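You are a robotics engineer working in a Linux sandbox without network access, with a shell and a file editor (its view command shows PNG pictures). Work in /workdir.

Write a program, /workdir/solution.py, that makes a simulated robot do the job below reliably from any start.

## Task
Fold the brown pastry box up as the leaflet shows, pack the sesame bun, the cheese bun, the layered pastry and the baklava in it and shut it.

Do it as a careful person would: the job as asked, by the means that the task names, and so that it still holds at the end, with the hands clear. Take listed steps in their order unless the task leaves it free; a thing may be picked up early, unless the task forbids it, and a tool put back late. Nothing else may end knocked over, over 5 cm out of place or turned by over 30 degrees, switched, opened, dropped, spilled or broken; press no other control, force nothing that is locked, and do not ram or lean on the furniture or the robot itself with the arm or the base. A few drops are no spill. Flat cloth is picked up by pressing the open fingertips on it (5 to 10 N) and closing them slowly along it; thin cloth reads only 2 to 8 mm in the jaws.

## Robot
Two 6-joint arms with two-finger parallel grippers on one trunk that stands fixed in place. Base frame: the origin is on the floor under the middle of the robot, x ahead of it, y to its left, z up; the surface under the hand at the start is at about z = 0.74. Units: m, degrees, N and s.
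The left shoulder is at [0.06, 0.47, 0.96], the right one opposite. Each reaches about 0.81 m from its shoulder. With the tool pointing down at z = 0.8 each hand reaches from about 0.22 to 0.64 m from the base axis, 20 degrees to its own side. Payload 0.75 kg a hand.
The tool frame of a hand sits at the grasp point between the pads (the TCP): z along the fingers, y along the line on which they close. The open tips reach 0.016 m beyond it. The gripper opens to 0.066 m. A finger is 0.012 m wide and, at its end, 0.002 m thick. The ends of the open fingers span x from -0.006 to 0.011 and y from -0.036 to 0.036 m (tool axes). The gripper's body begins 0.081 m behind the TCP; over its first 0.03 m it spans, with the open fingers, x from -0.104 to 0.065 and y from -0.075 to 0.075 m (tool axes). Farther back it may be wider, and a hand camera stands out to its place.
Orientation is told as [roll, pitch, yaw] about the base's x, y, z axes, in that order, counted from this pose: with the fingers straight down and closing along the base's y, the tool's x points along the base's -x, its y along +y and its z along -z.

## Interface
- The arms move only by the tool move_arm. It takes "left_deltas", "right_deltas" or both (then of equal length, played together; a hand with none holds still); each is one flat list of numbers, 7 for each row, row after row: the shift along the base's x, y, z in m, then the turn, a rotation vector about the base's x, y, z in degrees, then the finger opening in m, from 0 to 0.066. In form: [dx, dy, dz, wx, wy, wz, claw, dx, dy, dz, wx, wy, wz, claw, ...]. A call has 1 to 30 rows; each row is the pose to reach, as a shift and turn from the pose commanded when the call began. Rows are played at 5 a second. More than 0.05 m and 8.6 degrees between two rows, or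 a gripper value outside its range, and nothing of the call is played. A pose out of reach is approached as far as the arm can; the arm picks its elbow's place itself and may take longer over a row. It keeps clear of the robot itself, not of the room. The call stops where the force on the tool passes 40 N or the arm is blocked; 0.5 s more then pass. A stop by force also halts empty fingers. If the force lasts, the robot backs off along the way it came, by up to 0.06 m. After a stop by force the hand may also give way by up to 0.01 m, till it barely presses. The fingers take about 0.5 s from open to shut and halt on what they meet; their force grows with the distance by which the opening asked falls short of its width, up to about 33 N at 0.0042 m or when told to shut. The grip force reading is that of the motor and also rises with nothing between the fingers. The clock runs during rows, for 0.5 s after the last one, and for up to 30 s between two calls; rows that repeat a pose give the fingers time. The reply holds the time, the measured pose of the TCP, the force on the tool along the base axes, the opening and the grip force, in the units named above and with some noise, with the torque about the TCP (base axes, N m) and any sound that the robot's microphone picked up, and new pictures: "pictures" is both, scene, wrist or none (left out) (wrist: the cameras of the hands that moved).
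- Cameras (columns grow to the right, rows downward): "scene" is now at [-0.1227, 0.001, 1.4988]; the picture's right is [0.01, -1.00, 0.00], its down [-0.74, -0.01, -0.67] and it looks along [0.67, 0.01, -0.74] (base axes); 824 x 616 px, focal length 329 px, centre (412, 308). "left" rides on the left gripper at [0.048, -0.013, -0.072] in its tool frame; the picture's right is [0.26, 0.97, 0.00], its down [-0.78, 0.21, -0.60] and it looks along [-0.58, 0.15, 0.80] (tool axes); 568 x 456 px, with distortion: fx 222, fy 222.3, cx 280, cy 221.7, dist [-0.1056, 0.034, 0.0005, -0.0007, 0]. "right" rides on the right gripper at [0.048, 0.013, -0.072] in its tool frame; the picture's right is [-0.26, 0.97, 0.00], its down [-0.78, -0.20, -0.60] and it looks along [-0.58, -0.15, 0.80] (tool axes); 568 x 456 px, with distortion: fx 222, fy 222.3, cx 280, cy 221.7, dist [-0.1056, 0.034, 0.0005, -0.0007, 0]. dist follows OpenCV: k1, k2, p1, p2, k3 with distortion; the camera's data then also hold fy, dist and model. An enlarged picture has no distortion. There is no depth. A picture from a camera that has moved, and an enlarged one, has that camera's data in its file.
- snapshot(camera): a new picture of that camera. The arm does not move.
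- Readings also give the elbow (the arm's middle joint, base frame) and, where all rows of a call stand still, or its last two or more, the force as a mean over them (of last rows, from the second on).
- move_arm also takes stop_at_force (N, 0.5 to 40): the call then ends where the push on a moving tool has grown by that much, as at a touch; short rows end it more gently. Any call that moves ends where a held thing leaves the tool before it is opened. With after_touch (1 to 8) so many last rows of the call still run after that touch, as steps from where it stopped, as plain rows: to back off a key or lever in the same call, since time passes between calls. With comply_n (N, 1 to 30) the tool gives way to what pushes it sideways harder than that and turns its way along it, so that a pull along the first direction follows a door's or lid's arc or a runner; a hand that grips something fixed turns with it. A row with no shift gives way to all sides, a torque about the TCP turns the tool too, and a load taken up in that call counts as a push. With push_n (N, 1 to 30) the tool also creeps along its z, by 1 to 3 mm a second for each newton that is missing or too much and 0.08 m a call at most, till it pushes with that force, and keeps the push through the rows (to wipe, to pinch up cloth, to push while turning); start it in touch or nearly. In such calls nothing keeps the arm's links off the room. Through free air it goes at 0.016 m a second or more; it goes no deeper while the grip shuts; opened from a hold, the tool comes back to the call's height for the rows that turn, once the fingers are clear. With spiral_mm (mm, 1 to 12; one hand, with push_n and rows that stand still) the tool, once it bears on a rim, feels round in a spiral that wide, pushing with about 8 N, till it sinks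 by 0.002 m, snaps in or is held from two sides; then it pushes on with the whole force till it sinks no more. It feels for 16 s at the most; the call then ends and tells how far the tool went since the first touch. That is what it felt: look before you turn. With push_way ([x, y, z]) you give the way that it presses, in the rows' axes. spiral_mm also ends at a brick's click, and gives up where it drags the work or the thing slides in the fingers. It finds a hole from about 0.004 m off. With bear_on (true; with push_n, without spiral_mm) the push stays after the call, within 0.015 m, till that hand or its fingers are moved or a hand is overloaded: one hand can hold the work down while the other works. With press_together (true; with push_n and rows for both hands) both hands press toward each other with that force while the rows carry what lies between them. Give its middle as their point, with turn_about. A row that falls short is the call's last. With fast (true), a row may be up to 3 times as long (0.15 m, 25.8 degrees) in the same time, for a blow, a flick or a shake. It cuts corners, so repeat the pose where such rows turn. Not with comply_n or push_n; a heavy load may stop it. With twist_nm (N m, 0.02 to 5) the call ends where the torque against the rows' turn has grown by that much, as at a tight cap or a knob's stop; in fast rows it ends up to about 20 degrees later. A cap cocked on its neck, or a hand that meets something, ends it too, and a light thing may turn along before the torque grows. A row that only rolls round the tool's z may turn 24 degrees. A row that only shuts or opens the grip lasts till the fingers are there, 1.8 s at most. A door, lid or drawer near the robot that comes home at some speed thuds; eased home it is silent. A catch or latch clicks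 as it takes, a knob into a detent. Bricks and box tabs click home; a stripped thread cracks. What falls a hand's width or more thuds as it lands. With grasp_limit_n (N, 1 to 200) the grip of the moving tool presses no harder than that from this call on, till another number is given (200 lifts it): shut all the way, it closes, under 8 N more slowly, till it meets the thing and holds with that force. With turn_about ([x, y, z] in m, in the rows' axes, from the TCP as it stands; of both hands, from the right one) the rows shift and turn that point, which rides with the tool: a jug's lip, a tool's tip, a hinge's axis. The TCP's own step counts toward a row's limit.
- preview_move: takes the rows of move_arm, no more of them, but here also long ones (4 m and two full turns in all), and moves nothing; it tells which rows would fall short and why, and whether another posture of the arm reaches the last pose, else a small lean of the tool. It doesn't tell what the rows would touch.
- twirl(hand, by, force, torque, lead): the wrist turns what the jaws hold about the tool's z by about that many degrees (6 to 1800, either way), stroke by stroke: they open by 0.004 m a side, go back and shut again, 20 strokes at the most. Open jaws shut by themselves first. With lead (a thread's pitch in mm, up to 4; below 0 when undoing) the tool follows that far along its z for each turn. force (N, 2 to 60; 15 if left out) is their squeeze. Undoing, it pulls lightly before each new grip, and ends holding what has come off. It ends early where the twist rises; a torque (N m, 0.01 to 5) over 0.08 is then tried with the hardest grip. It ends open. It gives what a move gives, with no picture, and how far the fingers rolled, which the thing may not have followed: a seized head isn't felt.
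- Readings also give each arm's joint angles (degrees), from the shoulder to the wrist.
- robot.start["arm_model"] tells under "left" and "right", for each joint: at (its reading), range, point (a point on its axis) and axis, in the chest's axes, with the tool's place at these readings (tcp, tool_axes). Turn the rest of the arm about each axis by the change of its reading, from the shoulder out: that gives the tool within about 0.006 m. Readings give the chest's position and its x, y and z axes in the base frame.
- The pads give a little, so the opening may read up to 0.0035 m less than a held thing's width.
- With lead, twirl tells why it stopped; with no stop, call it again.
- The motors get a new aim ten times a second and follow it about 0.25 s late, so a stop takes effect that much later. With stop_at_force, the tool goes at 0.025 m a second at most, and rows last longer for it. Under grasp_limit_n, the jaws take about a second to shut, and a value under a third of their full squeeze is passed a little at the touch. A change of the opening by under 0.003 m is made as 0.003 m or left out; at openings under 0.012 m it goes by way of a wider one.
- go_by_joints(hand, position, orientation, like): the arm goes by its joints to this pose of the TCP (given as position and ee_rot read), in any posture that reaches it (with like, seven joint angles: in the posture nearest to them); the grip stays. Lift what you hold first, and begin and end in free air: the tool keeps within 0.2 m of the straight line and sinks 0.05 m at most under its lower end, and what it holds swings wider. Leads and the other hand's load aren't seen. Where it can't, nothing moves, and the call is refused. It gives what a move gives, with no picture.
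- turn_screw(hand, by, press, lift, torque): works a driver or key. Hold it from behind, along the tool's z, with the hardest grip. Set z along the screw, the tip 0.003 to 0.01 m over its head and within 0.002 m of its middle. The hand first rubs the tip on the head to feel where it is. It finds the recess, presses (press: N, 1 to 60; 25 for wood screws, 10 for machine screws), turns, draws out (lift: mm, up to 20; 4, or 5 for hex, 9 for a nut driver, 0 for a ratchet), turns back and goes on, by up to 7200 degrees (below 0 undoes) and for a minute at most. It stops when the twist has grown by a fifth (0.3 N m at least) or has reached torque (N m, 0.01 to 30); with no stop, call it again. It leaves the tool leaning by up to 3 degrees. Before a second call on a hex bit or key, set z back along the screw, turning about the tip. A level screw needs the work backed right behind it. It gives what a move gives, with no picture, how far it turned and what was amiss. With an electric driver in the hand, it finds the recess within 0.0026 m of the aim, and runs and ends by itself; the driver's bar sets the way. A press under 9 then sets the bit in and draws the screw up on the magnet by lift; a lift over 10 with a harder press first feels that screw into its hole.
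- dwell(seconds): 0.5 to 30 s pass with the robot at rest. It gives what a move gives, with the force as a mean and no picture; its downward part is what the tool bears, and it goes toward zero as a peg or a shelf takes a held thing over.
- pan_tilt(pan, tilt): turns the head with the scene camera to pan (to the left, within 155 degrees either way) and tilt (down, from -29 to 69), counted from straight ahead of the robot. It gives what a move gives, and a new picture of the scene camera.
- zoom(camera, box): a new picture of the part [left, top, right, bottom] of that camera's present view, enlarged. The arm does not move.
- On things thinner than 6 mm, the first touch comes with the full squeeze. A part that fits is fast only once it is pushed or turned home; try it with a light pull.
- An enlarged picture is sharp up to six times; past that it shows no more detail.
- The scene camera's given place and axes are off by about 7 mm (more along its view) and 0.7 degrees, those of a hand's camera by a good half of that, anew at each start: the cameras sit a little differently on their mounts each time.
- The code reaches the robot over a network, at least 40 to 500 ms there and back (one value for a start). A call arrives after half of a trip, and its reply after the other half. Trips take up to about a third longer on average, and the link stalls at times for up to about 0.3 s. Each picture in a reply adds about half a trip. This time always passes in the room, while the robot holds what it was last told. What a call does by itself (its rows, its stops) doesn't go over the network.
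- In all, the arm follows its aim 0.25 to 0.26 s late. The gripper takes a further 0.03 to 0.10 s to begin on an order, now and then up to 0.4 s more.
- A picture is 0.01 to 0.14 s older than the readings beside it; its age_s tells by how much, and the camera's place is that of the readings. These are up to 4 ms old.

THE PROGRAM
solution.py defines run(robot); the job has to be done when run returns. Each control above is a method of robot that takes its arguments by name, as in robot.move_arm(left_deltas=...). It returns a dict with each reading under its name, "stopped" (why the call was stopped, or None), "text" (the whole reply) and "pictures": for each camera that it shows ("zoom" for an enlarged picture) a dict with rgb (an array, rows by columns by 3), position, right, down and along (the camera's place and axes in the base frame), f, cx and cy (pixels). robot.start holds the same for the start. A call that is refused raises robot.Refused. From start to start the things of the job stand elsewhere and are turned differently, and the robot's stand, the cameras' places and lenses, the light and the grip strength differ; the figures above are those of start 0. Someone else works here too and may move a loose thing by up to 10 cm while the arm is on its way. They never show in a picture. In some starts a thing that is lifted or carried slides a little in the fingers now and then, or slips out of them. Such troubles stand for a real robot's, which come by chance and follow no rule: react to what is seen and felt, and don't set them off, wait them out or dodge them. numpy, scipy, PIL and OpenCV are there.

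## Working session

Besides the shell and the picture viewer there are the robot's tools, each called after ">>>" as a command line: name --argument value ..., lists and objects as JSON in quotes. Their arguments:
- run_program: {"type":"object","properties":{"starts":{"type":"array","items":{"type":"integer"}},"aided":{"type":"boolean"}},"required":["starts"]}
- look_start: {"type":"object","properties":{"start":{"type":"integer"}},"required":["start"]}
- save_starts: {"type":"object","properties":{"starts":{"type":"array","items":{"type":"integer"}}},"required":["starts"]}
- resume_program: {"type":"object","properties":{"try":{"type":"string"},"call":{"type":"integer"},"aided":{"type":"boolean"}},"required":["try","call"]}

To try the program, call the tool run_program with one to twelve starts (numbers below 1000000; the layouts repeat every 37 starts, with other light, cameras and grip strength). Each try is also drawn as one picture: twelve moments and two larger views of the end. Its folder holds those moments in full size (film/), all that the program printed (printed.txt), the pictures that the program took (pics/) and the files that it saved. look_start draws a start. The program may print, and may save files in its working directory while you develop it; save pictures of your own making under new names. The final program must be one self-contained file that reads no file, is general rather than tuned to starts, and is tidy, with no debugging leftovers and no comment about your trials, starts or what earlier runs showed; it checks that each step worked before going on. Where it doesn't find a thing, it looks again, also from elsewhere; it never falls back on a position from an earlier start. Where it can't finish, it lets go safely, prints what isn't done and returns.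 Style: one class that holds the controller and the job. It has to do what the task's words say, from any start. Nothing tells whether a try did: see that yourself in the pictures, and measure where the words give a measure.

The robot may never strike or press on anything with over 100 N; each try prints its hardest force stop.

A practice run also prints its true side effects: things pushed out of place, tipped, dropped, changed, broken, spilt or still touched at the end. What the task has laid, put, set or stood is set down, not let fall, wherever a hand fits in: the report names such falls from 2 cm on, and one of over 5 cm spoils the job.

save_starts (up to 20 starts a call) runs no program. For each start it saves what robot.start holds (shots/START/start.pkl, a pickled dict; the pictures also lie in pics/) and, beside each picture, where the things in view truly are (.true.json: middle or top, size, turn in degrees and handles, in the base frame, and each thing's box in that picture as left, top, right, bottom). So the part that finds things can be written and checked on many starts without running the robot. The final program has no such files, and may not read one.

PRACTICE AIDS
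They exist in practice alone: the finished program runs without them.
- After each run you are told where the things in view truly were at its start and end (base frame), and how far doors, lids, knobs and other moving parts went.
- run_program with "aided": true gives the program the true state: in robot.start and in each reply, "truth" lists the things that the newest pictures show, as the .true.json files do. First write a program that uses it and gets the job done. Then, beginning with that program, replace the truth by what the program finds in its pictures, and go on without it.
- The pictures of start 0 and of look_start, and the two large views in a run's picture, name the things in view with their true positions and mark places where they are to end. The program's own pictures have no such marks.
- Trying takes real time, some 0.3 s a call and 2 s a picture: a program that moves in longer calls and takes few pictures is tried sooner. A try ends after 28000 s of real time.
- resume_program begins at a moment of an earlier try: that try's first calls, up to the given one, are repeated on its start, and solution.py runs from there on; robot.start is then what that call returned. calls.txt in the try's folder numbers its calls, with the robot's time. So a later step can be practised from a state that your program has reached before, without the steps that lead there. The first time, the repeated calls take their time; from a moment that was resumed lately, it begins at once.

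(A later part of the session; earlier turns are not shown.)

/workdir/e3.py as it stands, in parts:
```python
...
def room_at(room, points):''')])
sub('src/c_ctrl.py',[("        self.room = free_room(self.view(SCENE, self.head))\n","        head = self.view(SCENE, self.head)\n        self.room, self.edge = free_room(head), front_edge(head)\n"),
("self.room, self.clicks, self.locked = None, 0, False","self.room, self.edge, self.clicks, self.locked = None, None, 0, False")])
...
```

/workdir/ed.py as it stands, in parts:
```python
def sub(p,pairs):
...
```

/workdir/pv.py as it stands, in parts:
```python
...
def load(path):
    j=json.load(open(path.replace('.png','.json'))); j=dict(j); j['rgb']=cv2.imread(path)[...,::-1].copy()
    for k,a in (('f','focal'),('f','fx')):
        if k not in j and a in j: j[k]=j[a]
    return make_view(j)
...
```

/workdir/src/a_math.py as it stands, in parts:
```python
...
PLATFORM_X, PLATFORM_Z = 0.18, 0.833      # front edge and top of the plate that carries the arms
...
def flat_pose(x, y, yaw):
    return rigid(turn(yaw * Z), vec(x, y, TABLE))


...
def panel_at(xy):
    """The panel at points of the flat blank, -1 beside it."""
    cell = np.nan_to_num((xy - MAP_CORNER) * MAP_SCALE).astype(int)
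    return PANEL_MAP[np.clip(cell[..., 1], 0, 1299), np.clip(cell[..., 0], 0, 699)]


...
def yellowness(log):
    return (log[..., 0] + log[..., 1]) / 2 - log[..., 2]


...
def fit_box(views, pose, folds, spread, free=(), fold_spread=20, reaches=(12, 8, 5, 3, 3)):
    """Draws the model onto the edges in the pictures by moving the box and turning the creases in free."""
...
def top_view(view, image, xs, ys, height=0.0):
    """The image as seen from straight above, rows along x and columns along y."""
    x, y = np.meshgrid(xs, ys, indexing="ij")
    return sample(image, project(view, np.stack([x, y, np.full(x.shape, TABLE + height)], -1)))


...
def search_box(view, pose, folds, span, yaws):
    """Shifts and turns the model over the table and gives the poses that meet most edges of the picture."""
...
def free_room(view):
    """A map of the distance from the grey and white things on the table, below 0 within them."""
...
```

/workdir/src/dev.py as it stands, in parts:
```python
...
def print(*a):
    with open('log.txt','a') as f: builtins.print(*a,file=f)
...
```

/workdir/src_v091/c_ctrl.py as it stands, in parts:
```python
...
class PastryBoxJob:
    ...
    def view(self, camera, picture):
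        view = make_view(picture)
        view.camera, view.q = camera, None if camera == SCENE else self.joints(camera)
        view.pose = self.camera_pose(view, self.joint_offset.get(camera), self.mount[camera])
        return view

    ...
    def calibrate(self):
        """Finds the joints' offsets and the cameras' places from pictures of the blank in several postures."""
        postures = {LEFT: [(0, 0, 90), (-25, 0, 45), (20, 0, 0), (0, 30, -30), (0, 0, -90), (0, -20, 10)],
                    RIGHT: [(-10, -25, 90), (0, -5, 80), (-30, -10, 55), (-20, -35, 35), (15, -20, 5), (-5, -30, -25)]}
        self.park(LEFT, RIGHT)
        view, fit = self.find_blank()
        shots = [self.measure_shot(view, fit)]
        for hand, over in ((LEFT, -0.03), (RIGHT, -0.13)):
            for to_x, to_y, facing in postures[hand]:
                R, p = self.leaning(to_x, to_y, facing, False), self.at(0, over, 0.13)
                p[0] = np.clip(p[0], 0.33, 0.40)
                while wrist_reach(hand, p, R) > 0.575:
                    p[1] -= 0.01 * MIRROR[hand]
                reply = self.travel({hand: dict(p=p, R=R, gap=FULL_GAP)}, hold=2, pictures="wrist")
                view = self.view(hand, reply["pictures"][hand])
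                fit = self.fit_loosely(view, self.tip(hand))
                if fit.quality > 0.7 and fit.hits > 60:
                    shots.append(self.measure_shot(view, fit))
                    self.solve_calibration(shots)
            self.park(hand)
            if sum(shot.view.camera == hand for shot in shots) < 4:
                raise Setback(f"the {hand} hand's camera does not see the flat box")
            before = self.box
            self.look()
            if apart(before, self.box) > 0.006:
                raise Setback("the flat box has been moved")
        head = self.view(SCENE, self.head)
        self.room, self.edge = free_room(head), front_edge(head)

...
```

```bash
cd /workdir; sed -n 340,700p src/d_job.py
```

```text
        self.check(RIGHT)
        self.locked = self.clicks >= 2
        if not self.locked and self.folds[FRONT] > 80:
            self.grip_wall(self.at(0, -0.088, 0.026), self.across_front(0), 200)
            self.draw_down(LEFT)
            self.release_wall()
            self.check()

    def work_on_front_wall(self):
        sprung = front_angles(range(15, 76, 3), [(top, inner) for top in (5, 30, 55) for inner in range(5, 80, 10)])
        self.questions = [sprung + front_angles((87, 90), ((75, 104), (90, 90)))]
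        if self.folds[FRONT] < 15:
            self.crease_front_wall()
        elif self.folds[FRONT] < 80 and self.clicks < 2:
            self.roll_inner_wall()
        else:
            self.seat_tabs()

    def build_front_wall(self):
        self.until(lambda: self.locked, self.work_on_front_wall, 10, "the front wall does not lock")
        self.folds[[FRONT, TOP, INNER, *SIDE.values()]] = 90

    # ------------------------------------------------------------ back wall and lid

    def rise(self):
        return self.folds[BACK] + self.folds[LID]

    def on_front_wall(self, tilt):
        """Jaws across the rolled wall, with the tray tipped about its back edge."""
        grip = self.tipped(vec(0, -0.088, 0.03), self.leaning(0, 0, 0, False), END_Y * Y, Y, tilt)
        return dict(grip, p=grip["p"] + min(tilt / 5000, 0.003) * Z)

    def crease_back_wall(self):
        """Tips the empty tray against the flat lid, so that the lid stands off the table afterwards."""
        self.questions = [lid_angles(0, 45)]
        self.bring_to(self.station((0.35, 0.335, 0.37), (0.15, 0.135, 0.17)), 0.02)
        self.grip_wall(**self.on_front_wall(0))
        self.move({LEFT: [self.on_front_wall(tilt) for tilt in range(5, 66, 5)]}, hold=8)
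        self.expect_grip(0.004)
        self.move({LEFT: [self.on_front_wall(tilt) for tilt in (*range(60, 5, -5), 7, 4, 2, 0)]})
        self.release_wall()
        self.folds[BACK] = 17
        self.check()

    def hold_front_wall(self):
        if not self.pressing(RIGHT):
            self.bring_to(self.station((0.35, 0.335, 0.37), (0.14, 0.13, 0.16)), 0.024)
            self.press_down(RIGHT, 0, -0.087, self.leaning(0, -47, -90), 16, 0.06, height=WALL + CARD)
            self.look()

    def behind_lid(self, rise, reach, lean):
        """A fingertip on the outer face of the lid, with the back wall as far up as it goes before the lid bends."""
        back = min(rise, np.interp(rise, (0, 20, 100), (0, 12, 90)))
        T = panel_poses(self.box, with_angles(self.folds, {BACK: back, LID: rise - back}))[LID]
        return dict(p=apply(T, vec(0, LID_START + reach, -CARD / 2)), R=self.leaning(0, lean, 0))

    def raise_lid(self):
        """Gets a finger under the lid and pushes it up until the back wall stands."""
        self.questions = [lid_angles(0, 100)]
        self.hold_front_wall()
        rest = np.clip(self.rise() - 5, 6, 30)
        start = self.behind_lid(rest, 0.245, 30)
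        self.hover(LEFT, start["p"], start["R"], FULL_GAP, 1)
        stages = ((rest + 2, 0.215, 30), (rest + 14, 0.205, 30), (48, 0.195, 30), (58, 0.18, 25), (72, 0.165, 12),
                  (86, 0.16, 0), (100, 0.16, 0), (115, 0.165, 0), (126, 0.165, 0))
        rising = [self.behind_lid(*stage) for stage in stages]
        self.move({LEFT: rising}, hold=12)
        self.move({LEFT: rising[:2:-1]})
        self.move({LEFT: dict(p=self.hands[LEFT].p - 0.085 * self.hands[LEFT].R[:, 2])})
        self.folds[[BACK, LID]] = 37, 15
        self.check(LEFT)

    def against(self, panel, angles, y, R, off=0.0):
        """The edges of both fingertips on the outer face of the lid or the flap."""
        T = panel_poses(self.box, with_angles(self.folds, angles))[panel]
        return dict(p=apply(T, vec(0, y, -CARD / 2 - off - TIP_HALF_WIDTH * abs(R[:, 0] @ T[:3, 2]))), R=R)

    def on_lid(self, back, lid, reach, lean=15, off=0.0):
        return self.against(LID, {BACK: back, LID: lid}, LID_START + reach, self.leaning(0, lean, 90), off)

    def get_behind_lid(self):
        """Brings the left hand behind the raised lid; gives its way from there, on which the back wall stands up first."""
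        back, lid = self.folds[[BACK, LID]]
        start = self.on_lid(back, lid, 0.15, 60, 0.02)
        self.hover(LEFT, start["p"] - 0.075 * start["R"][:, 2], start["R"], 0.04)
        stages = [(back, lid, 0.13, 60), (45, 25, 0.1, 50), (58, 28, 0.07, 40), (68, 28, 0.04, 32), (80, 30, 0.025, 25),
                  (90, 32, 0.025, 20), (90, 32, 0.025, 20), (90, 45, 0.03), (90, 52, 0.05), (90, 60, 0.09)]
        return [start] + [self.on_lid(*stage) for stage in stages if stage[0] >= back]

    def crease_lid(self):
        """Folds the lid well over the tray, so that it stays about upright afterwards."""
        self.questions = lid_angles(30, 115), angles_of(FLAP, -78, 30)
        self.hold_front_wall()
        path = self.get_behind_lid() + [self.on_lid(90, 65 if self.rise() < 60 else 73, 0.11)]
        self.move({LEFT: path}, step=0.02, hold=12)
        self.move({LEFT: path[::-1]})
        self.folds[[BACK, LID, FLAP]] = 44, 32, -48
        self.check(LEFT)

    def raise_back_wall(self):
        self.until(lambda: self.rise() > 10, self.crease_back_wall, 3, "the back wall does not take a crease")
        self.until(lambda: self.rise() > 42, self.raise_lid, 4, "the back wall does not come up")
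        self.until(lambda: self.rise() > 68, self.crease_lid, 4, "the back wall does not stay up")

    def on_wing(self, e, angle, slant, back=0.0, lower=0.0):
        """Jaws that straddle a wing from above, slanted away from the lid, with the lid lowered by some degrees."""
        c, s = cos_sin(slant)
        along, point = vec(-e * s, -c, 0), vec(e * (LID_X + np.interp(slant, (20, 45), (0.028, 0.035))), 0.285, 0)
        lid = {panel: self.folds[panel] * (1 - lower / self.rise()) for panel in (BACK, LID)}
        return self.on_panel(WING[e], {WING[e]: angle, **lid}, point - along * back, along, -e * Z)

    def fold_wing(self, e):
        """A first, steep grip folds the wing most of the way; only a slanted one can take it nearly flat.

        A lid that stands too steep for the arm's reach is bent back meanwhile.
        """
        self.questions = lid_angles(max(self.rise() - 30, 0), self.rise() + 20), angles_of(WING[e], -12, 114), angles_of(FLAP, -78, 30)
        self.hold_front_wall()
        rest, excess = self.folds[WING[e]], min(self.rise() - 74, 24) if self.rise() > 80 else 0
        slant, top, force = (20, 136, 20) if rest < 55 or e > 0 and self.rise() > 85 else (45, 162, 200)
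        self.hover(LEFT, **self.on_wing(e, rest, slant, 0.042), gap=0.04 if rest < 55 else 0.03)
        self.move({LEFT: [self.on_wing(e, rest, slant), dict(gap=0.0)]}, step=0.02, hold=4, grasp_limit_n=force)
        self.move({LEFT: [self.on_wing(e, rest + (top - rest) * share, slant, lower=2 * excess * share)
                          for share in np.linspace(0, 1, 18)[1:]]}, twist=8.2, hold=12)
        sprung = 0.555 * top
        back = [self.on_wing(e, sprung + (top - sprung) * share, slant, lower=excess * (1 + share)) for share in np.linspace(1, 0, 10)[1:]]
        self.move({LEFT: back + [dict(gap=0.016), {}, self.on_wing(e, sprung, slant, 0.045, excess)]}, twist=8.2)
        self.folds[WING[e]] = sprung
        self.folds[[BACK, LID]] *= 1 - excess / self.rise()
        self.check(LEFT)

    def fold_wings(self):
        for e in (-1, 1):
            self.until(lambda: self.folds[WING[e]] > 87, lambda: self.fold_wing(e), 7, "a wing does not stay folded")

    def on_flap(self, angle, back=0.0):
        """Jaws that straddle the flap from its edge; they lower the lid as they turn, to spare the wrist."""
        lowered = {panel: np.interp(angle, (60, 120), (self.folds[panel], low)) for panel, low in ((BACK, 28), (LID, 8))}
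        return self.on_panel(FLAP, {FLAP: angle, **lowered}, vec(0, LID_END + 0.026 + back, 0), -Y, -Z)

    def bend_flap(self):
        self.questions = lid_angles(15, 95), angles_of(FLAP, -78, 114)
        self.hold_front_wall()
        rest = min(self.folds[FLAP], 70)
        self.hover(LEFT, **self.on_flap(rest, 0.04), gap=0.04)
        self.move({LEFT: [self.on_flap(rest), dict(gap=0.0)]}, step=0.02, hold=4, grasp_limit_n=200)
        self.move({LEFT: [self.on_flap(angle) for angle in np.linspace(rest, 146, 24)[1:]]}, twist=8.2, hold=12)
        back = [self.on_flap(angle) for angle in np.linspace(146, 80, 9)[1:]]
        self.move({LEFT: back + [dict(gap=0.03), {}, self.on_flap(80, 0.04)]}, twist=8.2)
        self.folds[[FLAP, BACK]] = 82, 28
        self.check(LEFT)

    def fold_flap(self):
        self.until(lambda: self.folds[FLAP] > 70, self.bend_flap, 4, "the flap does not stay folded")
        self.park(RIGHT)

    # ------------------------------------------------------------ packing

    def lies_in_box(self, pastry):
        return np.abs(self.in_box(vec(*pastry.xy, TABLE))[:2]).max() < SIDE_X - 0.012 and pastry.lift < 0.018

    def view_from_above(self, middle):
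        spot = vec(*middle[:2], TABLE + 0.14)
        self.travel({RIGHT: dict(p=spot, R=self.reaching(RIGHT, [spot], -90, (0, -15)), gap=FULL_GAP)}, hold=2)
        return self.hand_view(RIGHT)

    def count_pastries(self):
        """Finds the pastries: first in and beside the box, then farther off, then with the right hand's camera."""
        def add(view, middle, span):
            for pastry in find_pastries(view, middle, span):
                same = [other for other in found if other.kind is pastry.kind or np.linalg.norm(other.xy - pastry.xy) < 0.035]
                if len(same) < 1 + (pastry.kind is BUN) and all(np.linalg.norm(other.xy - pastry.xy) > 0.035 for other in found):
                    found.append(pastry)

        found, areas = [], [(self.at(0, 0), 0.075), (vec(0.42, -0.22), 0.24), (vec(0.42, 0.05), 0.24), (vec(0.65, -0.2), 0.24)]
        for middle, span in areas:
            if len(found) < 4:
                add(self.area_view(middle, span), middle, span)
        for middle in (self.at(0, -0.02), self.at(0, -0.18), vec(0.3, -0.15), vec(0.3, -0.3), vec(0.48, -0.25)):
            if len(found) < 4:
                add(self.view_from_above(middle), middle, 0.09)
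        if self.unfinished_carries and any(map(self.lies_in_box, found)):
            view = self.view_from_above(self.at(0, -0.02))
            found = [self.lies_in_box(pastry) and find_again(view, pastry) or pastry for pastry in found]
        return found

    def free_place(self, pastry, packed):
        """The pastry's own place in the box or, if another has come to lie there, the roomiest one."""
        def room(xy):
            sizes = [(other.kind.width + pastry.kind.width, other.kind.length + pastry.kind.length) for other in packed]
            return min([(np.abs(self.in_box(vec(*other.xy, TABLE))[:2] - xy) - np.array(size) / 2).max()
                        for other, size in zip(packed, sizes)] + [0.008])

        own = [xy for kind, xy in PLACES_IN_BOX if kind is pastry.kind]
        limit = vec(0.057, 0.068) - vec(pastry.kind.width, pastry.kind.length) / 2
        grid = [limit * (x, y) for x in np.linspace(-1, 1, 9) for y in np.linspace(-1, 1, 13)]
        return max(own + grid, key=lambda xy: room(xy) - 0.05 * min(np.linalg.norm(xy - spot) for spot in own))

    def carry_path(self, pastry, place, R, swing, tip_by):
        """Waypoints from a grasp to the place in the box: low over the table, and high only over the wall."""
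        start, end = vec(*pastry.xy, TABLE + 0.012 + pastry.lift), self.at(*place, 0.013 + 0.03 * abs(np.sin(np.radians(tip_by))))
        axis = unit(np.cross(Z, shoulder(RIGHT) - start))
        near = np.abs(self.in_box(start)[:2]).max() < 0.16
        before = self.at(place[0] / 2, -0.15, 0.056 + 0.026 * near)
        path = [dict(p=start + up * Z, R=turn(tip_by * axis) @ turn(swing * Z) @ R) for up in (0, max(before[2] - start[2], 0.025))]
        path += [dict(p=before + (path[1]["p"] - before) * left, R=turn(tip_by * left * axis) @ turn(swing * left * Z) @ R)
                 for left in np.linspace(1, 0, 9)[1:]]
        return path + [dict(p=vec(*p[:2], TABLE + 0.082), R=R) for p in (before, end)] + [dict(p=end, R=R)]

    def plan_carry(self, pastry, place):
        """Of the ways that the arm can go, the one that tips the pastry and turns the joints least."""
        options, spot = [], self.at(*place, 0.013)
        for facing in (90, -90):
            for lean in (0, 8, 16, 24):
                R = self.reaching(RIGHT, [spot, spot + 0.07 * Z], facing, (0, -lean), 0.592)
                for swing in (pastry.yaw - yaw_of(self.box)) % 180 + np.arange(-360, 360, 180):
                    for tip_by in (0, 7, -7, 14, -14, 21, 28):
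                        path = self.carry_path(pastry, place, R, swing, tip_by)
                        postures = [self.posture(RIGHT, row["p"], row["R"], 0.05) for row in path]
                        if any(q is None for q in postures) or min(-row["R"][2, 2] for row in path) < cos_sin(33)[0]:
                            continue
                        angles = np.degrees(postures)
                        steps = np.abs(np.diff(angles, axis=0))
                        if steps.max() < 100 and angles[:, 4].min() > 12 and np.abs(angles[:, 5]).max() < 165 and all(
                                clear_of_platform(row["p"], row["R"]) and wrist_reach(RIGHT, row["p"], row["R"]) < 0.594 for row in path):
                            options.append((abs(tip_by) + steps.sum() / 100 + 12 * abs(R[2, 1]) + 5 * abs(R[2, 0]), R, swing, tip_by))
                            break
        if not options:
            raise Setback(f"the {pastry.kind.name} is out of reach")
        return min(options, key=lambda option: option[0])[1:]

    def look_down_on(self, pastry, grasp, height):
        """The pastry as the hand's camera sees it from above the grasp."""
        self.move({RIGHT: dict(p=grasp["p"] + height * Z, R=grasp["R"])}, hold=2)
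        self.settle(RIGHT)
        seen = find_again(self.hand_view(RIGHT), pastry)
        if seen is None:
            raise Setback(f"the {pastry.kind.name} is no longer where it was")
        return seen

    def pack_one(self, pastry, place):
        R, swing, tip_by = self.plan_carry(pastry, place)
        grasp = self.carry_path(pastry, place, R, swing, tip_by)[0]
        self.hover(RIGHT, grasp["p"] + 0.088 * Z, grasp["R"], FULL_GAP)
        for height in (0.075, 0.04):
            seen = self.look_down_on(pastry, grasp, height)
            pastry, swing = seen, swing + (seen.yaw - pastry.yaw + 90) % 180 - 90
            grasp, *path, end = self.carry_path(pastry, place, R, swing, tip_by)
        self.move({RIGHT: [dict(grasp, p=grasp["p"] + 0.035 * Z), grasp]}, step=0.012, hold=1)
        self.move({RIGHT: dict(gap=0.0)}, hold=6, grasp_limit_n=2.5)
        if self.gap(RIGHT) < 0.6 * pastry.kind.width:
            raise Setback(f"the jaws missed the {pastry.kind.name}")
        self.unfinished_carries += 1
        self.move({RIGHT: path}, carrying=True, hold=1)
        self.settle(RIGHT)
        if self.gap(RIGHT) < 0.5 * pastry.kind.width:
            raise Setback(f"the {pastry.kind.name} has slipped out")
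        self.move({RIGHT: end}, step=0.015, hold=2, carrying=True)
        self.move({RIGHT: dict(gap=pastry.kind.width + 0.006)}, hold=2)
        self.unfinished_carries -= 1
        self.move({RIGHT: dict(p=end["p"] + 0.08 * Z)}, step=0.02)

    def pack_next(self):
        """Packs the next pastry in the task's order: the redder bun has the sesame."""
        self.bring_to(self.station((0.35, 0.33, 0.36), (0.1, 0.08, 0.115)), 0.01)
        self.check(LEFT, RIGHT)
        pastries = self.count_pastries()
        self.packed = [pastry for pastry in pastries if self.lies_in_box(pastry)]
        waiting = [pastry for pastry in pastries if not self.lies_in_box(pastry)]
        if waiting:
            pastry = min(waiting, key=lambda p: (-p.kind.width, -p.redness))
            self.pack_one(pastry, self.free_place(pastry, self.packed))
        elif len(pastries) < 4:
            raise Setback("a pastry is not in sight")

    def pack(self):
        self.questions = [lid_angles(max(self.rise() - 12, 0), self.rise() + 12)]
        self.until(lambda: len(self.packed) == 4, self.pack_next, 14, "not all four pastries are in the box")

    # ------------------------------------------------------------ shutting

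    def before_flap(self, lid, angle, reach=0.034, off=0.0):
        return self.against(FLAP, {BACK: 90, LID: lid, FLAP: angle}, LID_END + reach, self.leaning(0, -50, -90), off)

    def close_lid(self):
        """The left hand stands the back wall up and lowers the lid; the right one stops the tray, then tucks the flap in."""
        self.questions = [lid_angles(15, 186)]
        self.bring_to(self.station((0.35, 0.33, 0.36), (0.1, 0.08, 0.115)), 0.02)
        self.hover(RIGHT, self.at(0, -0.108, 0.03), self.leaning(0, -50, -90), 0.05, watch=True)
        self.move({RIGHT: dict(p=self.at(0, -0.0975, 0.03))}, hold=1)
        self.move({LEFT: self.get_behind_lid() + [self.on_lid(90, 68, 0.12)]}, step=0.02, hold=1)
        self.expect_lid_to_yield()
        self.settle(LEFT)
        self.move({LEFT: {}}, hold=1)
        self.folds[[BACK, LID]] = 85, 73
        self.look(lid_angles(140, 172))
        self.move({RIGHT: [dict(p=self.at(0, -0.115, 0.035)), dict(p=self.at(0, -0.125, 0.08)), self.before_flap(68, 78, off=0.008)]},
                  step=0.02, hold=1)
        self.settle(RIGHT)
        self.move({RIGHT: [self.before_flap(68, angle) for angle in (80, 90, 100, 110, 120)]}, step=0.008, hold=1)
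        self.move({LEFT: [self.on_lid(90, angle, 0.12) for angle in (72, 76, 80)],
                   RIGHT: [self.before_flap(72, 120), self.before_flap(76, 120, 0.027)]}, step=0.005, hold=1)
        self.move({RIGHT: [dict(p=self.at(0, -0.11, 0.075)), dict(p=self.at(0, -0.15, 0.12))]})
        self.move({LEFT: [self.on_lid(90, angle, 0.15) for angle in (85, 90)]}, step=0.005, hold=2)
        self.expect_lid_to_yield()
        self.move({LEFT: [self.on_lid(90, 91, 0.15), dict(push=-5 * Z), dict(push=-10 * Z)]}, step=0.005, hold=6)
        self.move({LEFT: [dict(push=NONE), self.on_lid(90, 82, 0.15)]}, step=0.003, hold=2)
        self.folds[[BACK, LID, FLAP]] = 90, 91, 90
        self.check(LEFT, RIGHT)

    def expect_lid_to_yield(self):
        if self.miss(LEFT)[2] > 0.012:
            raise Setback("the lid has landed on a wall")

    def shut(self):
        self.until(lambda: self.rise() > 175, self.close_lid, 5, "the lid does not stay shut")

    # ------------------------------------------------------------ the job

    def get_ready(self):
        self.until(lambda: self.room is not None, self.calibrate, 3, "the flat box could not be measured")

    def steps(self):
        return (("finding the box", self.get_ready), ("raising the sides", self.raise_sides), ("folding the ears in", self.fold_ears),
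                ("building the front wall", self.build_front_wall), ("raising the back wall", self.raise_back_wall),
                ("folding the wings", self.fold_wings), ("folding the flap", self.fold_flap),
                ("packing the pastries", self.pack), ("shutting the lid", self.shut))

    def run(self):
        steps = self.steps()
        for k, (_, step) in enumerate(steps):
            try:
                step()
            except Setback as setback:
                self.let_go()
                print(f"Stopped, as {setback}. Not done: {', '.join(name for name, _ in steps[k:])}.")
                return
        print("The box is folded, packed and shut.")


def run(robot):
    PastryBoxJob(robot).run()
```

```bash
cd /workdir; grep -n "^def \|^[A-Z_, ]* = " src/a_math.py | head -100; sed -n '/^def free_room/,$p' src/a_math.py; cat pv.py; ls runs/093_start153/pics | head -30
```

```text
18:LEFT, RIGHT, SCENE = "left", "right", "scene"
19:MIRROR = {LEFT: -1, RIGHT: 1}
20:X, Y, Z = np.eye(3)
21:NONE = np.zeros(3)
22:TABLE = 0.74
23:PLATFORM_X, PLATFORM_Z = 0.18, 0.833      # front edge and top of the plate that carries the arms
28:def vec(*values):
32:def unit(v):
36:def cos_sin(degrees):
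40:def turn(rotvec):
44:def turn_between(to, start):
48:def about_y(a):
52:def about_z(a):
56:def tool_axes(along, closing):
63:def rigid(R, p):
64:    T = np.eye(4)
69:def nudge(six):
74:def flat_pose(x, y, yaw):
78:def yaw_of(pose):
82:def place_of(pose):
86:def apart(a, b):
92:def apply(T, points):
98:TOOL_DOWN = np.diag([-1.0, 1.0, -1.0])
99:UPPER_ARM, FOREARM, WRIST_TO_TCP = vec(0.06, 0, 0.3), 0.3, 0.1997
100:JOINT_RANGE = np.radians([[-175, 175], [-104, 70], [2, 178], [-175, 175], [-105, 126], [-175, 175]])
101:JOINT_FRICTION = np.radians([0.24, 0.03, 0.29, 0.1, 0.05, 0.27])    # lag behind the command
102:FRICTION_PER_SAG = vec(0, 0.53, 0.34, 0, 0, 0)                      # further lag under load
103:JOINT_SAG = np.radians([0, 2.64, 1.47, 5.71, 3.12, 0])              # per metre of the hand's lever
104:JOINT_STIFFNESS = vec(70, 250, 200, 60, 90, 10)                     # N m per radian
105:TIP_X, TIP_Z, TIP_HALF_WIDTH, TIP_THICKNESS = 0.003, 0.015, 0.005, 0.002
106:FULL_GAP = 0.066
107:CREEP = 1.2                                                         # way of a dragging fingertip per way of the card
108:HAND_CORNERS = np.array([(x, side * y, -behind) for side in (1, -1) for x, y, behind in (      # from the tip
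112:def shoulder(hand):
116:def forward(hand, q):
121:    R = forearm @ about_z(m * q[3]) @ about_y(q[4]) @ about_z(m * q[5])
125:def inverse(hand, p, R, near=None):
136:    M = (about_z(waist) @ about_y(pitch + elbow)).T @ R
146:def wrist_reach(hand, tip, R):
150:def clear_of_platform(tip, R):
155:def jacobian(hand, q, point):
167:def sag(hand, q):
173:CARD = 0.003
174:SIDE_X, END_Y, EAR_Y, WALL = 0.0865, 0.0915, 0.0884, 0.053
175:LID_X, LID_START, LID_END = 0.083, 0.1445, 0.319
177:SIDE, WING = {1: 7, -1: 8}, {1: 9, -1: 10}
178:EAR = {(1, -1): 11, (1, 1): 12, (-1, -1): 13, (-1, 1): 14}
181:def blank_panels():
207:PANELS = blank_panels()
208:SLOTS = [[(e * x, y) for x, y in ((0.03, -0.0872), (0.0665, -0.0872), (0.0665, -0.0832), (0.03, -0.0832))]
210:OUTLINES = [(i, panel[3]) for i, panel in enumerate(PANELS)] + [(-1, slot) for slot in SLOTS]
211:MAP_CORNER, MAP_SCALE = vec(-0.175, -0.25), 2000
214:def panel_map():
222:PANEL_MAP = panel_map()
225:def panel_at(xy):
231:def edge_samples():
249:EDGES = edge_samples()
252:def panel_poses(pose, folds):
257:        R = np.eye(3) + (c - 1) * (np.outer(way, way) + np.outer(Z, Z)) + s * (np.outer(Z, way) - np.outer(way, Z))
262:def card_points(pose, folds):
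263:    T = panel_poses(pose, folds)[EDGES.panel]
267:def angles_of(panel, low, high):
272:def lid_angles(low, high):
278:def front_angles(fronts, rolled):
285:def make_view(picture):
298:def patches(mask, width):
303:def project(view, points):
314:def sample(image, pixels, outside=0):
320:def yellowness(log):
324:def contrast_of(step):
330:def edge_points(view, poses):
332:    T = poses[EDGES.panel]
340:def in_sight(view, poses, points):
352:def edge_contrast(view, pose, folds, reach):
375:def fit_box(views, pose, folds, spread, free=(), fold_spread=20, reaches=(12, 8, 5, 3, 3)):
413:def support(views, pose, folds):
423:def with_angles(folds, angles):
429:def fit_on_table(views, pose, folds, free=(), reaches=(8, 5, 3, 3)):
435:def fit_place(views, pose, folds):
442:def creases_in(questions):
446:def sure_part(folds, questions):
451:def best_answers(views, pose, folds, states, count):
460:def fit_state(views, pose, folds, questions):
474:def top_view(view, image, xs, ys, height=0.0):
480:def edge_maps(view, hidden, middle, span, cell, rating):
490:def edge_votes(maps, points, ways, shifts):
502:def card_edge_rating(left, right):
507:def search_box(view, pose, folds, span, yaws):
523:def free_room(view):
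538:def front_edge(view):
545:def room_at(room, points):
def free_room(view):
    """A map of the distance from the grey and white things on the table, below 0 within them."""
    cell = 0.004
    xs, ys = np.arange(PLATFORM_X + 0.06, 0.85, cell), np.arange(-0.5, 0.75, cell)
    yellow, seen = top_view(view, yellowness(view.log), xs, ys), top_view(view, 1 - view.black, xs, ys) > 0.5
    grey = cv2.morphologyEx((seen & (yellow < 0.45 * np.median(yellow[seen]))).astype(np.uint8), cv2.MORPH_OPEN, np.ones((2, 2)))
    taken = np.zeros_like(grey)
    for contour in cv2.findContours(grey, cv2.RETR_EXTERNAL, cv2.CHAIN_APPROX_SIMPLE)[0]:
        hull = cv2.convexHull(contour)
        if cv2.contourArea(hull) * cell ** 2 > 0.004 and cv2.boundingRect(hull)[2] * cell < 0.7:
            cv2.fillConvexPoly(taken, hull, 1)
    outside, inside = (cv2.distanceTransform(mask, cv2.DIST_L2, 5) for mask in (1 - taken, taken))
    return SimpleNamespace(distance=np.minimum(outside - inside, 25) * np.float32(cell), corner=(ys[0], xs[0]), cell=cell)


def front_edge(view):
    """The x at which the table ends toward the robot or passes out of sight: there the picture turns dark."""
    xs = np.arange(0.46, PLATFORM_X, -0.002)
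    light = np.percentile(top_view(view, view.rgb[..., 0], xs, np.arange(-0.3, 0.6, 0.004)), 30, axis=1)
    return xs[40:][np.argmax(np.r_[light[40:-1] < 0.65 * np.median(light[:40]), True])]


def room_at(room, points):
    return sample(room.distance, ((points[:, 1::-1] - room.corner) / room.cell)[None], 1)[0]
from hm import *
import json,pickle
def load(path):
    j=json.load(open(path.replace('.png','.json'))); j=dict(j); j['rgb']=cv2.imread(path)[...,::-1].copy()
    for k,a in (('f','focal'),('f','fx')):
        if k not in j and a in j: j[k]=j[a]
    return make_view(j)
def kept(v):
    w=make_view(dict(rgb=cv2.imdecode(v['png'],1),position=v['pose'][:3,3],right=v['pose'][:3,0],down=v['pose'][:3,1],along=v['pose'][:3,2],f=v['focal'][0],fy=v['focal'][1],cx=v['centre'][0]+.5,cy=v['centre'][1]+.5,dist=v['lens'])); return w
def true(s):
    T={}
    for f in glob.glob(f'shots/{s}/pics/*.true.json'):
        j=json.load(open(f)); j=j if isinstance(j,list) else j.get('things',j)
        for t in j: T[t['name']]=t
    return T
def start(s): return make_view(pickle.load(open(f'shots/{s}/start.pkl','rb'))['pictures']['scene'])
000_left.json
000_left.png
000_right.json
000_right.png
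000_scene.json
000_scene.png
002_scene.json
002_scene.png
003_zoom.json
003_zoom.png
004_left.json
004_left.png
006_left.json
006_left.png
007_left.json
007_left.png
009_left.json
009_left.png
010_left.json
010_left.png
012_left.json
012_left.png
015_zoom.json
015_zoom.png
016_right.json
016_right.png
018_right.json
018_right.png
019_right.json
019_right.png
```

```bash
cd /workdir; cat hm.py | head -30; cat > t57.py <<'E'
from pv import *
import sys
outs=[]
for f in sys.argv[1:]:
    v=load(f)
    room=free_room(v)
    cell=.004
    xs, ys = np.arange(PLATFORM_X + 0.06, 0.85, cell), np.arange(-0.5, 0.75, cell)
    tv=np.stack([top_view(v, v.rgb[...,k].astype(np.float32), xs, ys) for k in range(3)],-1)
    tv=np.clip(tv*(255 if tv.max()<2 else 1),0,255).astype(np.uint8)
    o=tv.copy(); m=room.distance<0
    o[m]=(o[m]*.5+np.array([127,0,0])).astype(np.uint8)
    outs.append(cv2.resize(np.hstack([tv,o])[::-1,::-1],None,fx=2,fy=2))
cv2.imwrite('m.png',np.vstack(outs)[...,::-1])
E
python3 t57.py runs/093_start153/pics/002_scene.png
```

```text
# dev: offline hand model + clearance checks
import glob,numpy as np
from scipy.spatial import cKDTree
exec(''.join(open(p).read() for p in sorted(glob.glob('src/[a-z]_*.py'))))
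np.set_printoptions(precision=1,suppress=True,linewidth=200)
def blk(x,y,z,h=0.006):
    g=np.stack(np.meshgrid(*[np.linspace(a,b,max(2,int((b-a)/h)+1)) for a,b in (x,y,z)],indexing='ij'),-1)
    m=np.ones(g.shape[:3],bool); m[1:-1,1:-1,1:-1]=False; return g[m]
BODY=np.vstack([blk((-.033,.033),(-.075,.075),(-.125,-.097)),blk((-.035,.035),(-.035,.035),(-.24,-.125)),blk((-.104,-.06),(-.023,.023),(-.16,-.105)),blk((-.06,-.03),(-.02,.02),(-.175,-.15)),blk((.04,.065),(-.022,.022),(-.11,-.088))])
def fingers(gap):
    out=[]
    for d in np.arange(0,.097,.004):
        w=min(.005+d*.3,.028); t=min(.002+d*.42,.024)
        for s in (1,-1):
            out+= [(x,s*(gap/2+y),-d) for x in np.linspace(-w,w,2+int(w/.003)) for y in (0,t)]
    return np.array(out)
def cloud(p,R,gap,finger=0,body=False):
    pts=BODY if body else np.vstack([BODY,fingers(gap)])
    return p+(pts-[0,finger*gap/2,0])@R.T
def dist(a,b): return cKDTree(a).query(b)[0].min()
def job(x=.36,y=.17,yaw=0):
    b=PastryBoxJob.__new__(PastryBoxJob); b.box=flat_pose(x,y,yaw); b.folds=np.zeros(15); b.joint_offset={h:np.zeros(6) for h in MIRROR}
    b.hands={h:SimpleNamespace(finger=0) for h in MIRROR}; return b
def card(b,folds=None,only=None):
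    P=panel_poses(b.box,b.folds if folds is None else folds); g=np.stack(np.meshgrid(np.arange(-.14,.14,.003),np.arange(-.21,.37,.003)),-1).reshape(-1,2); l=panel_at(g)
    return np.vstack([apply(P[i],np.c_[g[l==i],np.zeros((l==i).sum())]) for i in (only or range(15))])
def qq(b,h,p,R,gap=0):
    q=b.posture(h,p,R,gap); return None if q is None else np.round(np.degrees(q)).astype(int)
```

View /workdir/m.png

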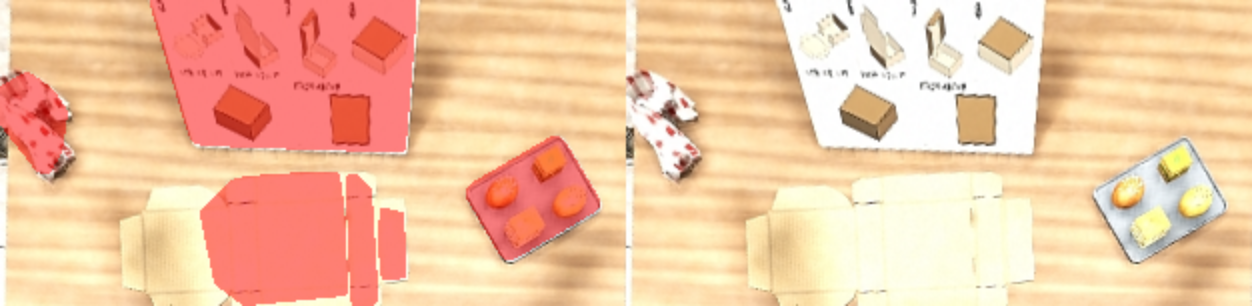

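```bash
cd /workdir; sed -n 283,325p src/a_math.py; sed -n 474,480p src/a_math.py; ls -d runs/09*; cat src/dev.py
```

```text
# ---------------------------------------------------------------- pictures

def make_view(picture):
    """A picture with its camera as the robot tells it, made ready for finding edges."""
    u, _, v = np.linalg.svd(np.array([picture["right"], picture["down"], picture["along"]], float).T)
    told = rigid(u @ v, picture["position"])
    rgb = np.ascontiguousarray(picture["rgb"][..., :3])
    log, red, lens = np.log(cv2.GaussianBlur(rgb.astype(np.float32), (0, 0), 0.8) + 12), rgb[..., 0], picture.get("dist")
    robot = np.maximum(patches((yellowness(log) < 0.27) & (red < 130), 7), patches(red < 50, 23))
    return SimpleNamespace(
        told=told, pose=told, rgb=rgb, log=log, black=patches(red < 36, 7), hidden=robot,
        focal=vec(picture["f"], picture.get("fy") or picture["f"]), centre=vec(picture["cx"], picture["cy"]) - 0.5,
        lens=np.zeros(5) if lens is None else np.array(lens, float))


def patches(mask, width):
    """The parts of a mask that are at least so many pixels wide, with a margin."""
    return cv2.dilate(cv2.morphologyEx(mask.astype(np.float32), cv2.MORPH_OPEN, np.ones((width, width))), np.ones((9, 9)))


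def project(view, points):
    d = (points - view.pose[:3, 3]) @ view.pose[:3, :3]
    depth = np.maximum(d[..., 2], 1e-3)
    x, y = d[..., 0] / depth, d[..., 1] / depth
    r = np.minimum(x * x + y * y, 4.0)
    k1, k2, p1, p2, k3 = view.lens
    radial = 1 + r * (k1 + r * (k2 + r * k3))
    bent = [x * radial + 2 * p1 * x * y + p2 * (r + 2 * x * x), y * radial + p1 * (r + 2 * y * y) + 2 * p2 * x * y]
    return np.stack(bent, -1) * view.focal + view.centre


def sample(image, pixels, outside=0):
    pixels = pixels.astype(np.float32)
    return cv2.remap(image, pixels[..., 0], pixels[..., 1], cv2.INTER_LINEAR,
                     borderMode=cv2.BORDER_CONSTANT, borderValue=outside)


def yellowness(log):
    return (log[..., 0] + log[..., 1]) / 2 - log[..., 2]


def contrast_of(step):
    """Strength of a step in log colour; a change of hue counts more than one of brightness."""
def top_view(view, image, xs, ys, height=0.0):
    """The image as seen from straight above, rows along x and columns along y."""
    x, y = np.meshgrid(xs, ys, indexing="ij")
    return sample(image, project(view, np.stack([x, y, np.full(x.shape, TABLE + height)], -1)))


def edge_maps(view, hidden, middle, span, cell, rating):
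runs/090_start44
runs/090_start74
runs/090_start81
runs/090_start93
runs/091_start112
runs/091_start113
runs/091_start115
runs/091_start116
runs/091_start117
runs/091_start119
runs/091_start120
runs/091_start122
runs/091_start124
runs/091_start127
runs/091_start128
runs/091_start129
runs/092_start113
runs/092_start116
runs/092_start117
runs/092_start122
runs/092_start127
runs/092_start129
runs/093_start117
runs/093_start122
runs/093_start150
runs/093_start153
runs/093_start154
runs/093_start159


# ======================= DEV ONLY
import pickle, base64, builtins, sys, traceback, time
np.set_printoptions(precision=1,suppress=True,linewidth=220)
def print(*a):
    with open('log.txt','a') as f: builtins.print(*a,file=f)
TN={'front wall':FRONT,'wall top':TOP,'inner wall':INNER,'back wall':BACK,'lid':LID,'lid flap':FLAP,'right side':7,'left side':8,'right lid wing':9,'left lid wing':10,'right front ear':11,'right back ear':12,'left front ear':13,'left back ear':14}
SN=['B','fw','top','in','bw','lid','flap','S+','S-','W+','W-','E+f','E+b','E-f','E-b']
class Dev(PastryBoxJob):
    def __init__(s,robot):
        s.n=0; s.T={}; s.quiet=False
        if STATE:
            import zlib; d=pickle.loads(zlib.decompress(base64.b64decode(STATE))); s.unfinished_carries=0; s.edge=.22; s.__dict__.update(d); s.robot=robot; s.reading={**s.reading,**robot.start}
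        else: super().__init__(robot)
        s.note(robot.start)
    def mark(s,name):
        d={k:v for k,v in s.__dict__.items() if k not in('robot',)}
        d['reading']={k:v for k,v in s.reading.items() if k not in('pictures','truth')}; d['head']={**s.head,'rgb':np.zeros_like(s.head['rgb'])[:,:,:3]}
        import zlib
        open('state_%s.txt'%name,'w').write('%d %s'%(s.n,base64.b64encode(zlib.compress(pickle.dumps(d))).decode())); print('=====',name,'call',s.n,'t',s.reading['t'])
    def note(s,r):
        for t in r.get('truth') or []:
            o=s.T.get(t['name'])
            if o and not t['name'].startswith('brown') and 'centre' in t and np.linalg.norm(np.array(t['centre'])-o['centre'])>.0025: print('MOVED',t['name'],'[%d..%d]'%(o['n'],s.n),(np.array(t['centre'])-o['centre'])*1e3)
            s.T[t['name'].replace('brown pastry box ','')]={**t,'n':s.n}
    def call(s,control,**kw):
        s.n+=1; r=super().call(control,**kw); s.note(r)
        snd=[l for l in r['text'].split('\n') if 'sound' in l.lower() or 'click' in l.lower()]
        if snd: print('SOUND',snd)
        if r.get('stopped') or 'short' in r['text']: print('STOPPED',r.get('stopped'),[l for l in r['text'].split('\n') if 'short' in l])
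        return r
    def move(s,paths,**kw):
        try: return super().move(paths,**kw)
        finally:
            fr=sys._getframe(1)
            if not s.quiet and s.box is not None and fr.f_code.co_name not in('park','lift','calibrate','travel'): s.show('%s:%d'%(fr.f_code.co_name,fr.f_lineno),paths)
    def show(s,tag,hs=MIRROR):
        for h in hs:
            A=s.box[:3,:3]; print(f'[{s.n}]',tag,h[0],'B',s.in_box(s.tip(h))*1000,'err',s.miss(h)@A*1000,'F',np.array(s.reading[h+'_ft_force'])@A,'g %.1f'%(s.gap(h)*1000),'q',np.round(np.degrees(s.joints(h))).astype(int))
    def truth(s,tag='',fit=None):
        b=s.T.get('brown pastry box',{}); yaw=turn_between(s.box[:3,:3],np.eye(3))[2]
        print('  >',tag,'[%d]'%s.n,'true',b.get('centre'),b.get('yaw'),'tilt',b.get('tilt'),'est-true',(s.box[:2,3]-b['centre'][:2])*1000 if b else s.box[:2,3]*1000,'%.1f'%yaw,'q %.2f'%fit.quality if fit else '',
          ' '.join('%s=%.*f%s%s'%(SN[i],int(i in (1,2,3)),s.T[k]['now'],'' if s.T[k]['n']>=s.n-2 else '?','' if s.T[k]['now']==s.folds[i] else '/%.0f'%s.folds[i]) for k,i in TN.items() if k in s.T and (abs(s.T[k]['now'])>0.9 or abs(s.folds[i])>.9)))
    def settle(s,h):
        p=s.hands[h].sent[0]; super().settle(h); d=(s.hands[h].sent[0]-p)*1e3
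        if np.linalg.norm(d)>3: print('SETTLE',h,d)
    def true_fold(s,i): return s.T[[k for k in TN if TN[k]==i][0]]['now']
    def cheat(s):
        for k,i in TN.items():
            if k in s.T: s.folds[i]=s.T[k]['now']
    def look(s,*a,**kw):
        if sys._getframe(1).f_code.co_name in('check','bring_to','take_stock'): s.area_view(vec(.42,-.2),.2)
        fit=super().look(*a,**kw); s.truth('look:'+sys._getframe(1).f_code.co_name,fit); return fit
    def peek(s,tag=''):
        v=s.box_view(); s.cheat()
        b=s.T.get('brown pastry box',{})
        fit=fit_box([v],s.box,s.folds,(0.02,0.02,1e-4,.01,.01,5),reaches=(30,20,12,8,5,3,3))
        if fit.quality>.5: s.box=flat_pose(*fit.pose[:2,3],turn_between(fit.pose[:3,:3],np.eye(3))[2])
        s.truth(tag,fit)
    def glance(s,tag=''):
        s.box_view(); s.truth(tag)
    def measure_shot(s,view,fit):
        print('shot',view.camera,'q %.2f hits %d'%(fit.quality,fit.hits),None if view.q is None else np.round(np.degrees(view.q))); return PastryBoxJob.measure_shot(view,fit)
    def solve_calibration(s,shots):
        s.sol=None; r=super().solve_calibration(shots); s.sol=(r.cost,np.sqrt(np.diag(np.linalg.inv(r.jac.T@r.jac))),np.linalg.norm(r.fun[30:].reshape(-1,6),axis=1)); return r
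    def count_pastries(s):
        f=super().count_pastries()
        print('  pastries',[(p.kind.name[:3],'%.2f'%p.match,'r%.2f'%p.redness,'l%.0f'%(p.lift*1e3),s.near(p)) for p in f]); return f
    def look_down_on(s,*a):
        p=super().look_down_on(*a); print('  down',p.kind.name,'%.2f'%p.match,'lift %.3f'%p.lift,s.near(p)); return p
    def near(s,p):
        c=[(np.linalg.norm(p.xy-t['centre'][:2]),k,t) for k,t in s.T.items() if k in('sesame bun','cheese bun','layered pastry','baklava')]
        if not c: return np.round(s.in_box(vec(*p.xy,TABLE))[:2]*1000)
        _,k,t=min(c,key=lambda x:x[0]); return '%s %s dyaw %.0f B%s'%(k[:3],(p.xy-t['centre'][:2])*1000,(p.yaw-t['yaw']+90)%180-90,s.in_box(np.array(t['centre']))*1000)
    def plan_carry(s,*a):
        r=super().plan_carry(*a); print('  carry',a[0].kind.name,a[1]*1000,'swing %.0f tip %d'%r[1:],'tool',r[0][:,2]*100); return r
    def bring_to(s,goal,*a):
        print('  bring_to',goal*(1000,1000,1),'from',place_of(s.box)*(1000,1000,1)); super().bring_to(goal,*a)
    def calibrate(s):
        super().calibrate(); print('cal cost %.1f'%s.sol[0],s.sol[2])
        for h in MIRROR: print(h,np.degrees(s.joint_offset[h]),s.mount[h]*[1e3,1e3,1e3,1,1,1])
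        print('scene',s.mount[SCENE]*[1e3,1e3,1e3,1,1,1]); s.truth('cal'); print('edge %.3f'%s.edge)
def run(robot):
    b=Dev(robot)
    try: experiment(b)
    except Exception: print(traceback.format_exc())
def close_up(b,hand,pt,half,name):
    v=b.hand_view(hand); c=np.clip(project(v,pt[None])[0],half+1,np.array([567,455])-half)
    r=b.call('zoom',camera=hand,box=[int(c[0]-half),int(c[1]-half*.8),int(c[0]+half),int(c[1]+half*.8)])
    cv2.imwrite(name,(255*(r['pictures']['zoom']['rgb'][::-1,::-1,2::-1]/255)**.5).astype(np.uint8))
```

```bash
cd /workdir; cat > t58.py <<'E'
from pv import *
import sys,os
from multiprocessing import Pool
def one(f):
    v=load(f); folds=np.zeros(15)
    fits = [fit_box([v], pose, folds, (0.01, 0.01, 0.01, 0.5, 0.5, 3), reaches=(6, 4, 3, 3))
                    for pose in search_box(v, flat_pose(0.45, 0.1, 0), folds, 0.42, range(-90, 91, 2))]
    return f,max(fits,key=lambda fit:fit.hits).pose
fs=sorted(glob.glob('runs/0[789]*/pics/002_scene.png'))
seen={}
for f in fs: seen[f.split('start')[1].split('/')[0]]=f
print(len(seen),sorted(map(int,seen)))
with Pool(4) as p: r=dict(p.map(one,list(seen.values())))
pickle.dump(r,open('heads.pkl','wb'))
E
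nproc; time python3 t58.py
```

```text
2
46 [1, 3, 4, 6, 7, 12, 13, 14, 16, 17, 18, 19, 37, 38, 39, 41, 42, 43, 45, 46, 47, 48, 49, 50, 51, 52, 54, 55, 74, 75, 81, 93, 112, 113, 115, 116, 117, 120, 122, 124, 128, 129, 150, 153, 154, 159]
real	0m55.664s
user	1m36.823s
sys	0m10.448s
```

```bash
cd /workdir; python3 - <<'E'
from ed import sub
sub('src/a_math.py',[('''def free_room(view):
    """A map of the distance from the grey and white things on the table, below 0 within them."""
    cell = 0.004
    xs, ys = np.arange(PLATFORM_X + 0.06, 0.85, cell), np.arange(-0.5, 0.75, cell)
    yellow, seen = top_view(view, yellowness(view.log), xs, ys), top_view(view, 1 - view.black, xs, ys) > 0.5
    grey = cv2.morphologyEx((seen & (yellow < 0.45 * np.median(yellow[seen]))).astype(np.uint8), cv2.MORPH_OPEN, np.ones((2, 2)))
''','''def free_room(view, blank):
    """A map of the distance from the grey and white things that share the table with the blank, below 0 within them."""
    cell = 0.004
    xs, ys = np.arange(PLATFORM_X + 0.06, 0.85, cell), np.arange(-0.5, 0.75, cell)
    yellow, seen = top_view(view, yellowness(view.log), xs, ys), top_view(view, 1 - view.black, xs, ys) > 0.5
    on_blank = panel_at((np.stack(np.meshgrid(xs, ys, indexing="ij"), -1) - blank[:2, 3]) @ blank[:2, :2]) >= 0
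    seen &= cv2.dilate(on_blank.astype(np.uint8), np.ones((5, 5))) == 0
    grey = cv2.morphologyEx((seen & (yellow < 0.45 * np.median(yellow[seen]))).astype(np.uint8), cv2.MORPH_OPEN, np.ones((2, 2)))
''')])
sub('src/c_ctrl.py',[('free_room(head), front','free_room(head, self.box), front')])
E
sed -n 222,230p src/a_math.py
cat > t57.py <<'E'
from pv import *
import sys
H=pickle.load(open('heads.pkl','rb'))
outs=[]
fs=sorted(H,key=lambda f:int(f.split('start')[1].split('/')[0]))[int(sys.argv[1]):int(sys.argv[2])]
for f in fs:
    v=load(f)
    room=free_room(v,H[f])
    cell=.004
    xs, ys = np.arange(PLATFORM_X + 0.06, 0.85, cell), np.arange(-0.5, 0.75, cell)
    tv=np.stack([top_view(v, v.rgb[...,k].astype(np.float32), xs, ys) for k in range(3)],-1)
    tv=np.clip(tv,0,255).astype(np.uint8)
    o=tv.copy(); m=room.distance<0
    o[m]=(o[m]*.5+np.array([0,0,127])).astype(np.uint8)
    o=np.ascontiguousarray(o[::-1,::-1]); cv2.putText(o,f.split('start')[1].split('/')[0],(3,15),0,.5,(255,0,0),2)
    outs.append(o)
while len(outs)%5: outs.append(outs[0]*0)
cv2.imwrite('m.png',np.vstack([np.hstack(outs[i:i+5]) for i in range(0,len(outs),5)])[...,::-1])
E
python3 t57.py 0 50
```

```text
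PANEL_MAP = panel_map()


def panel_at(xy):
    """The panel at points of the flat blank, -1 beside it."""
    cell = np.nan_to_num((xy - MAP_CORNER) * MAP_SCALE).astype(int)
    return PANEL_MAP[np.clip(cell[..., 1], 0, 1299), np.clip(cell[..., 0], 0, 699)]
```

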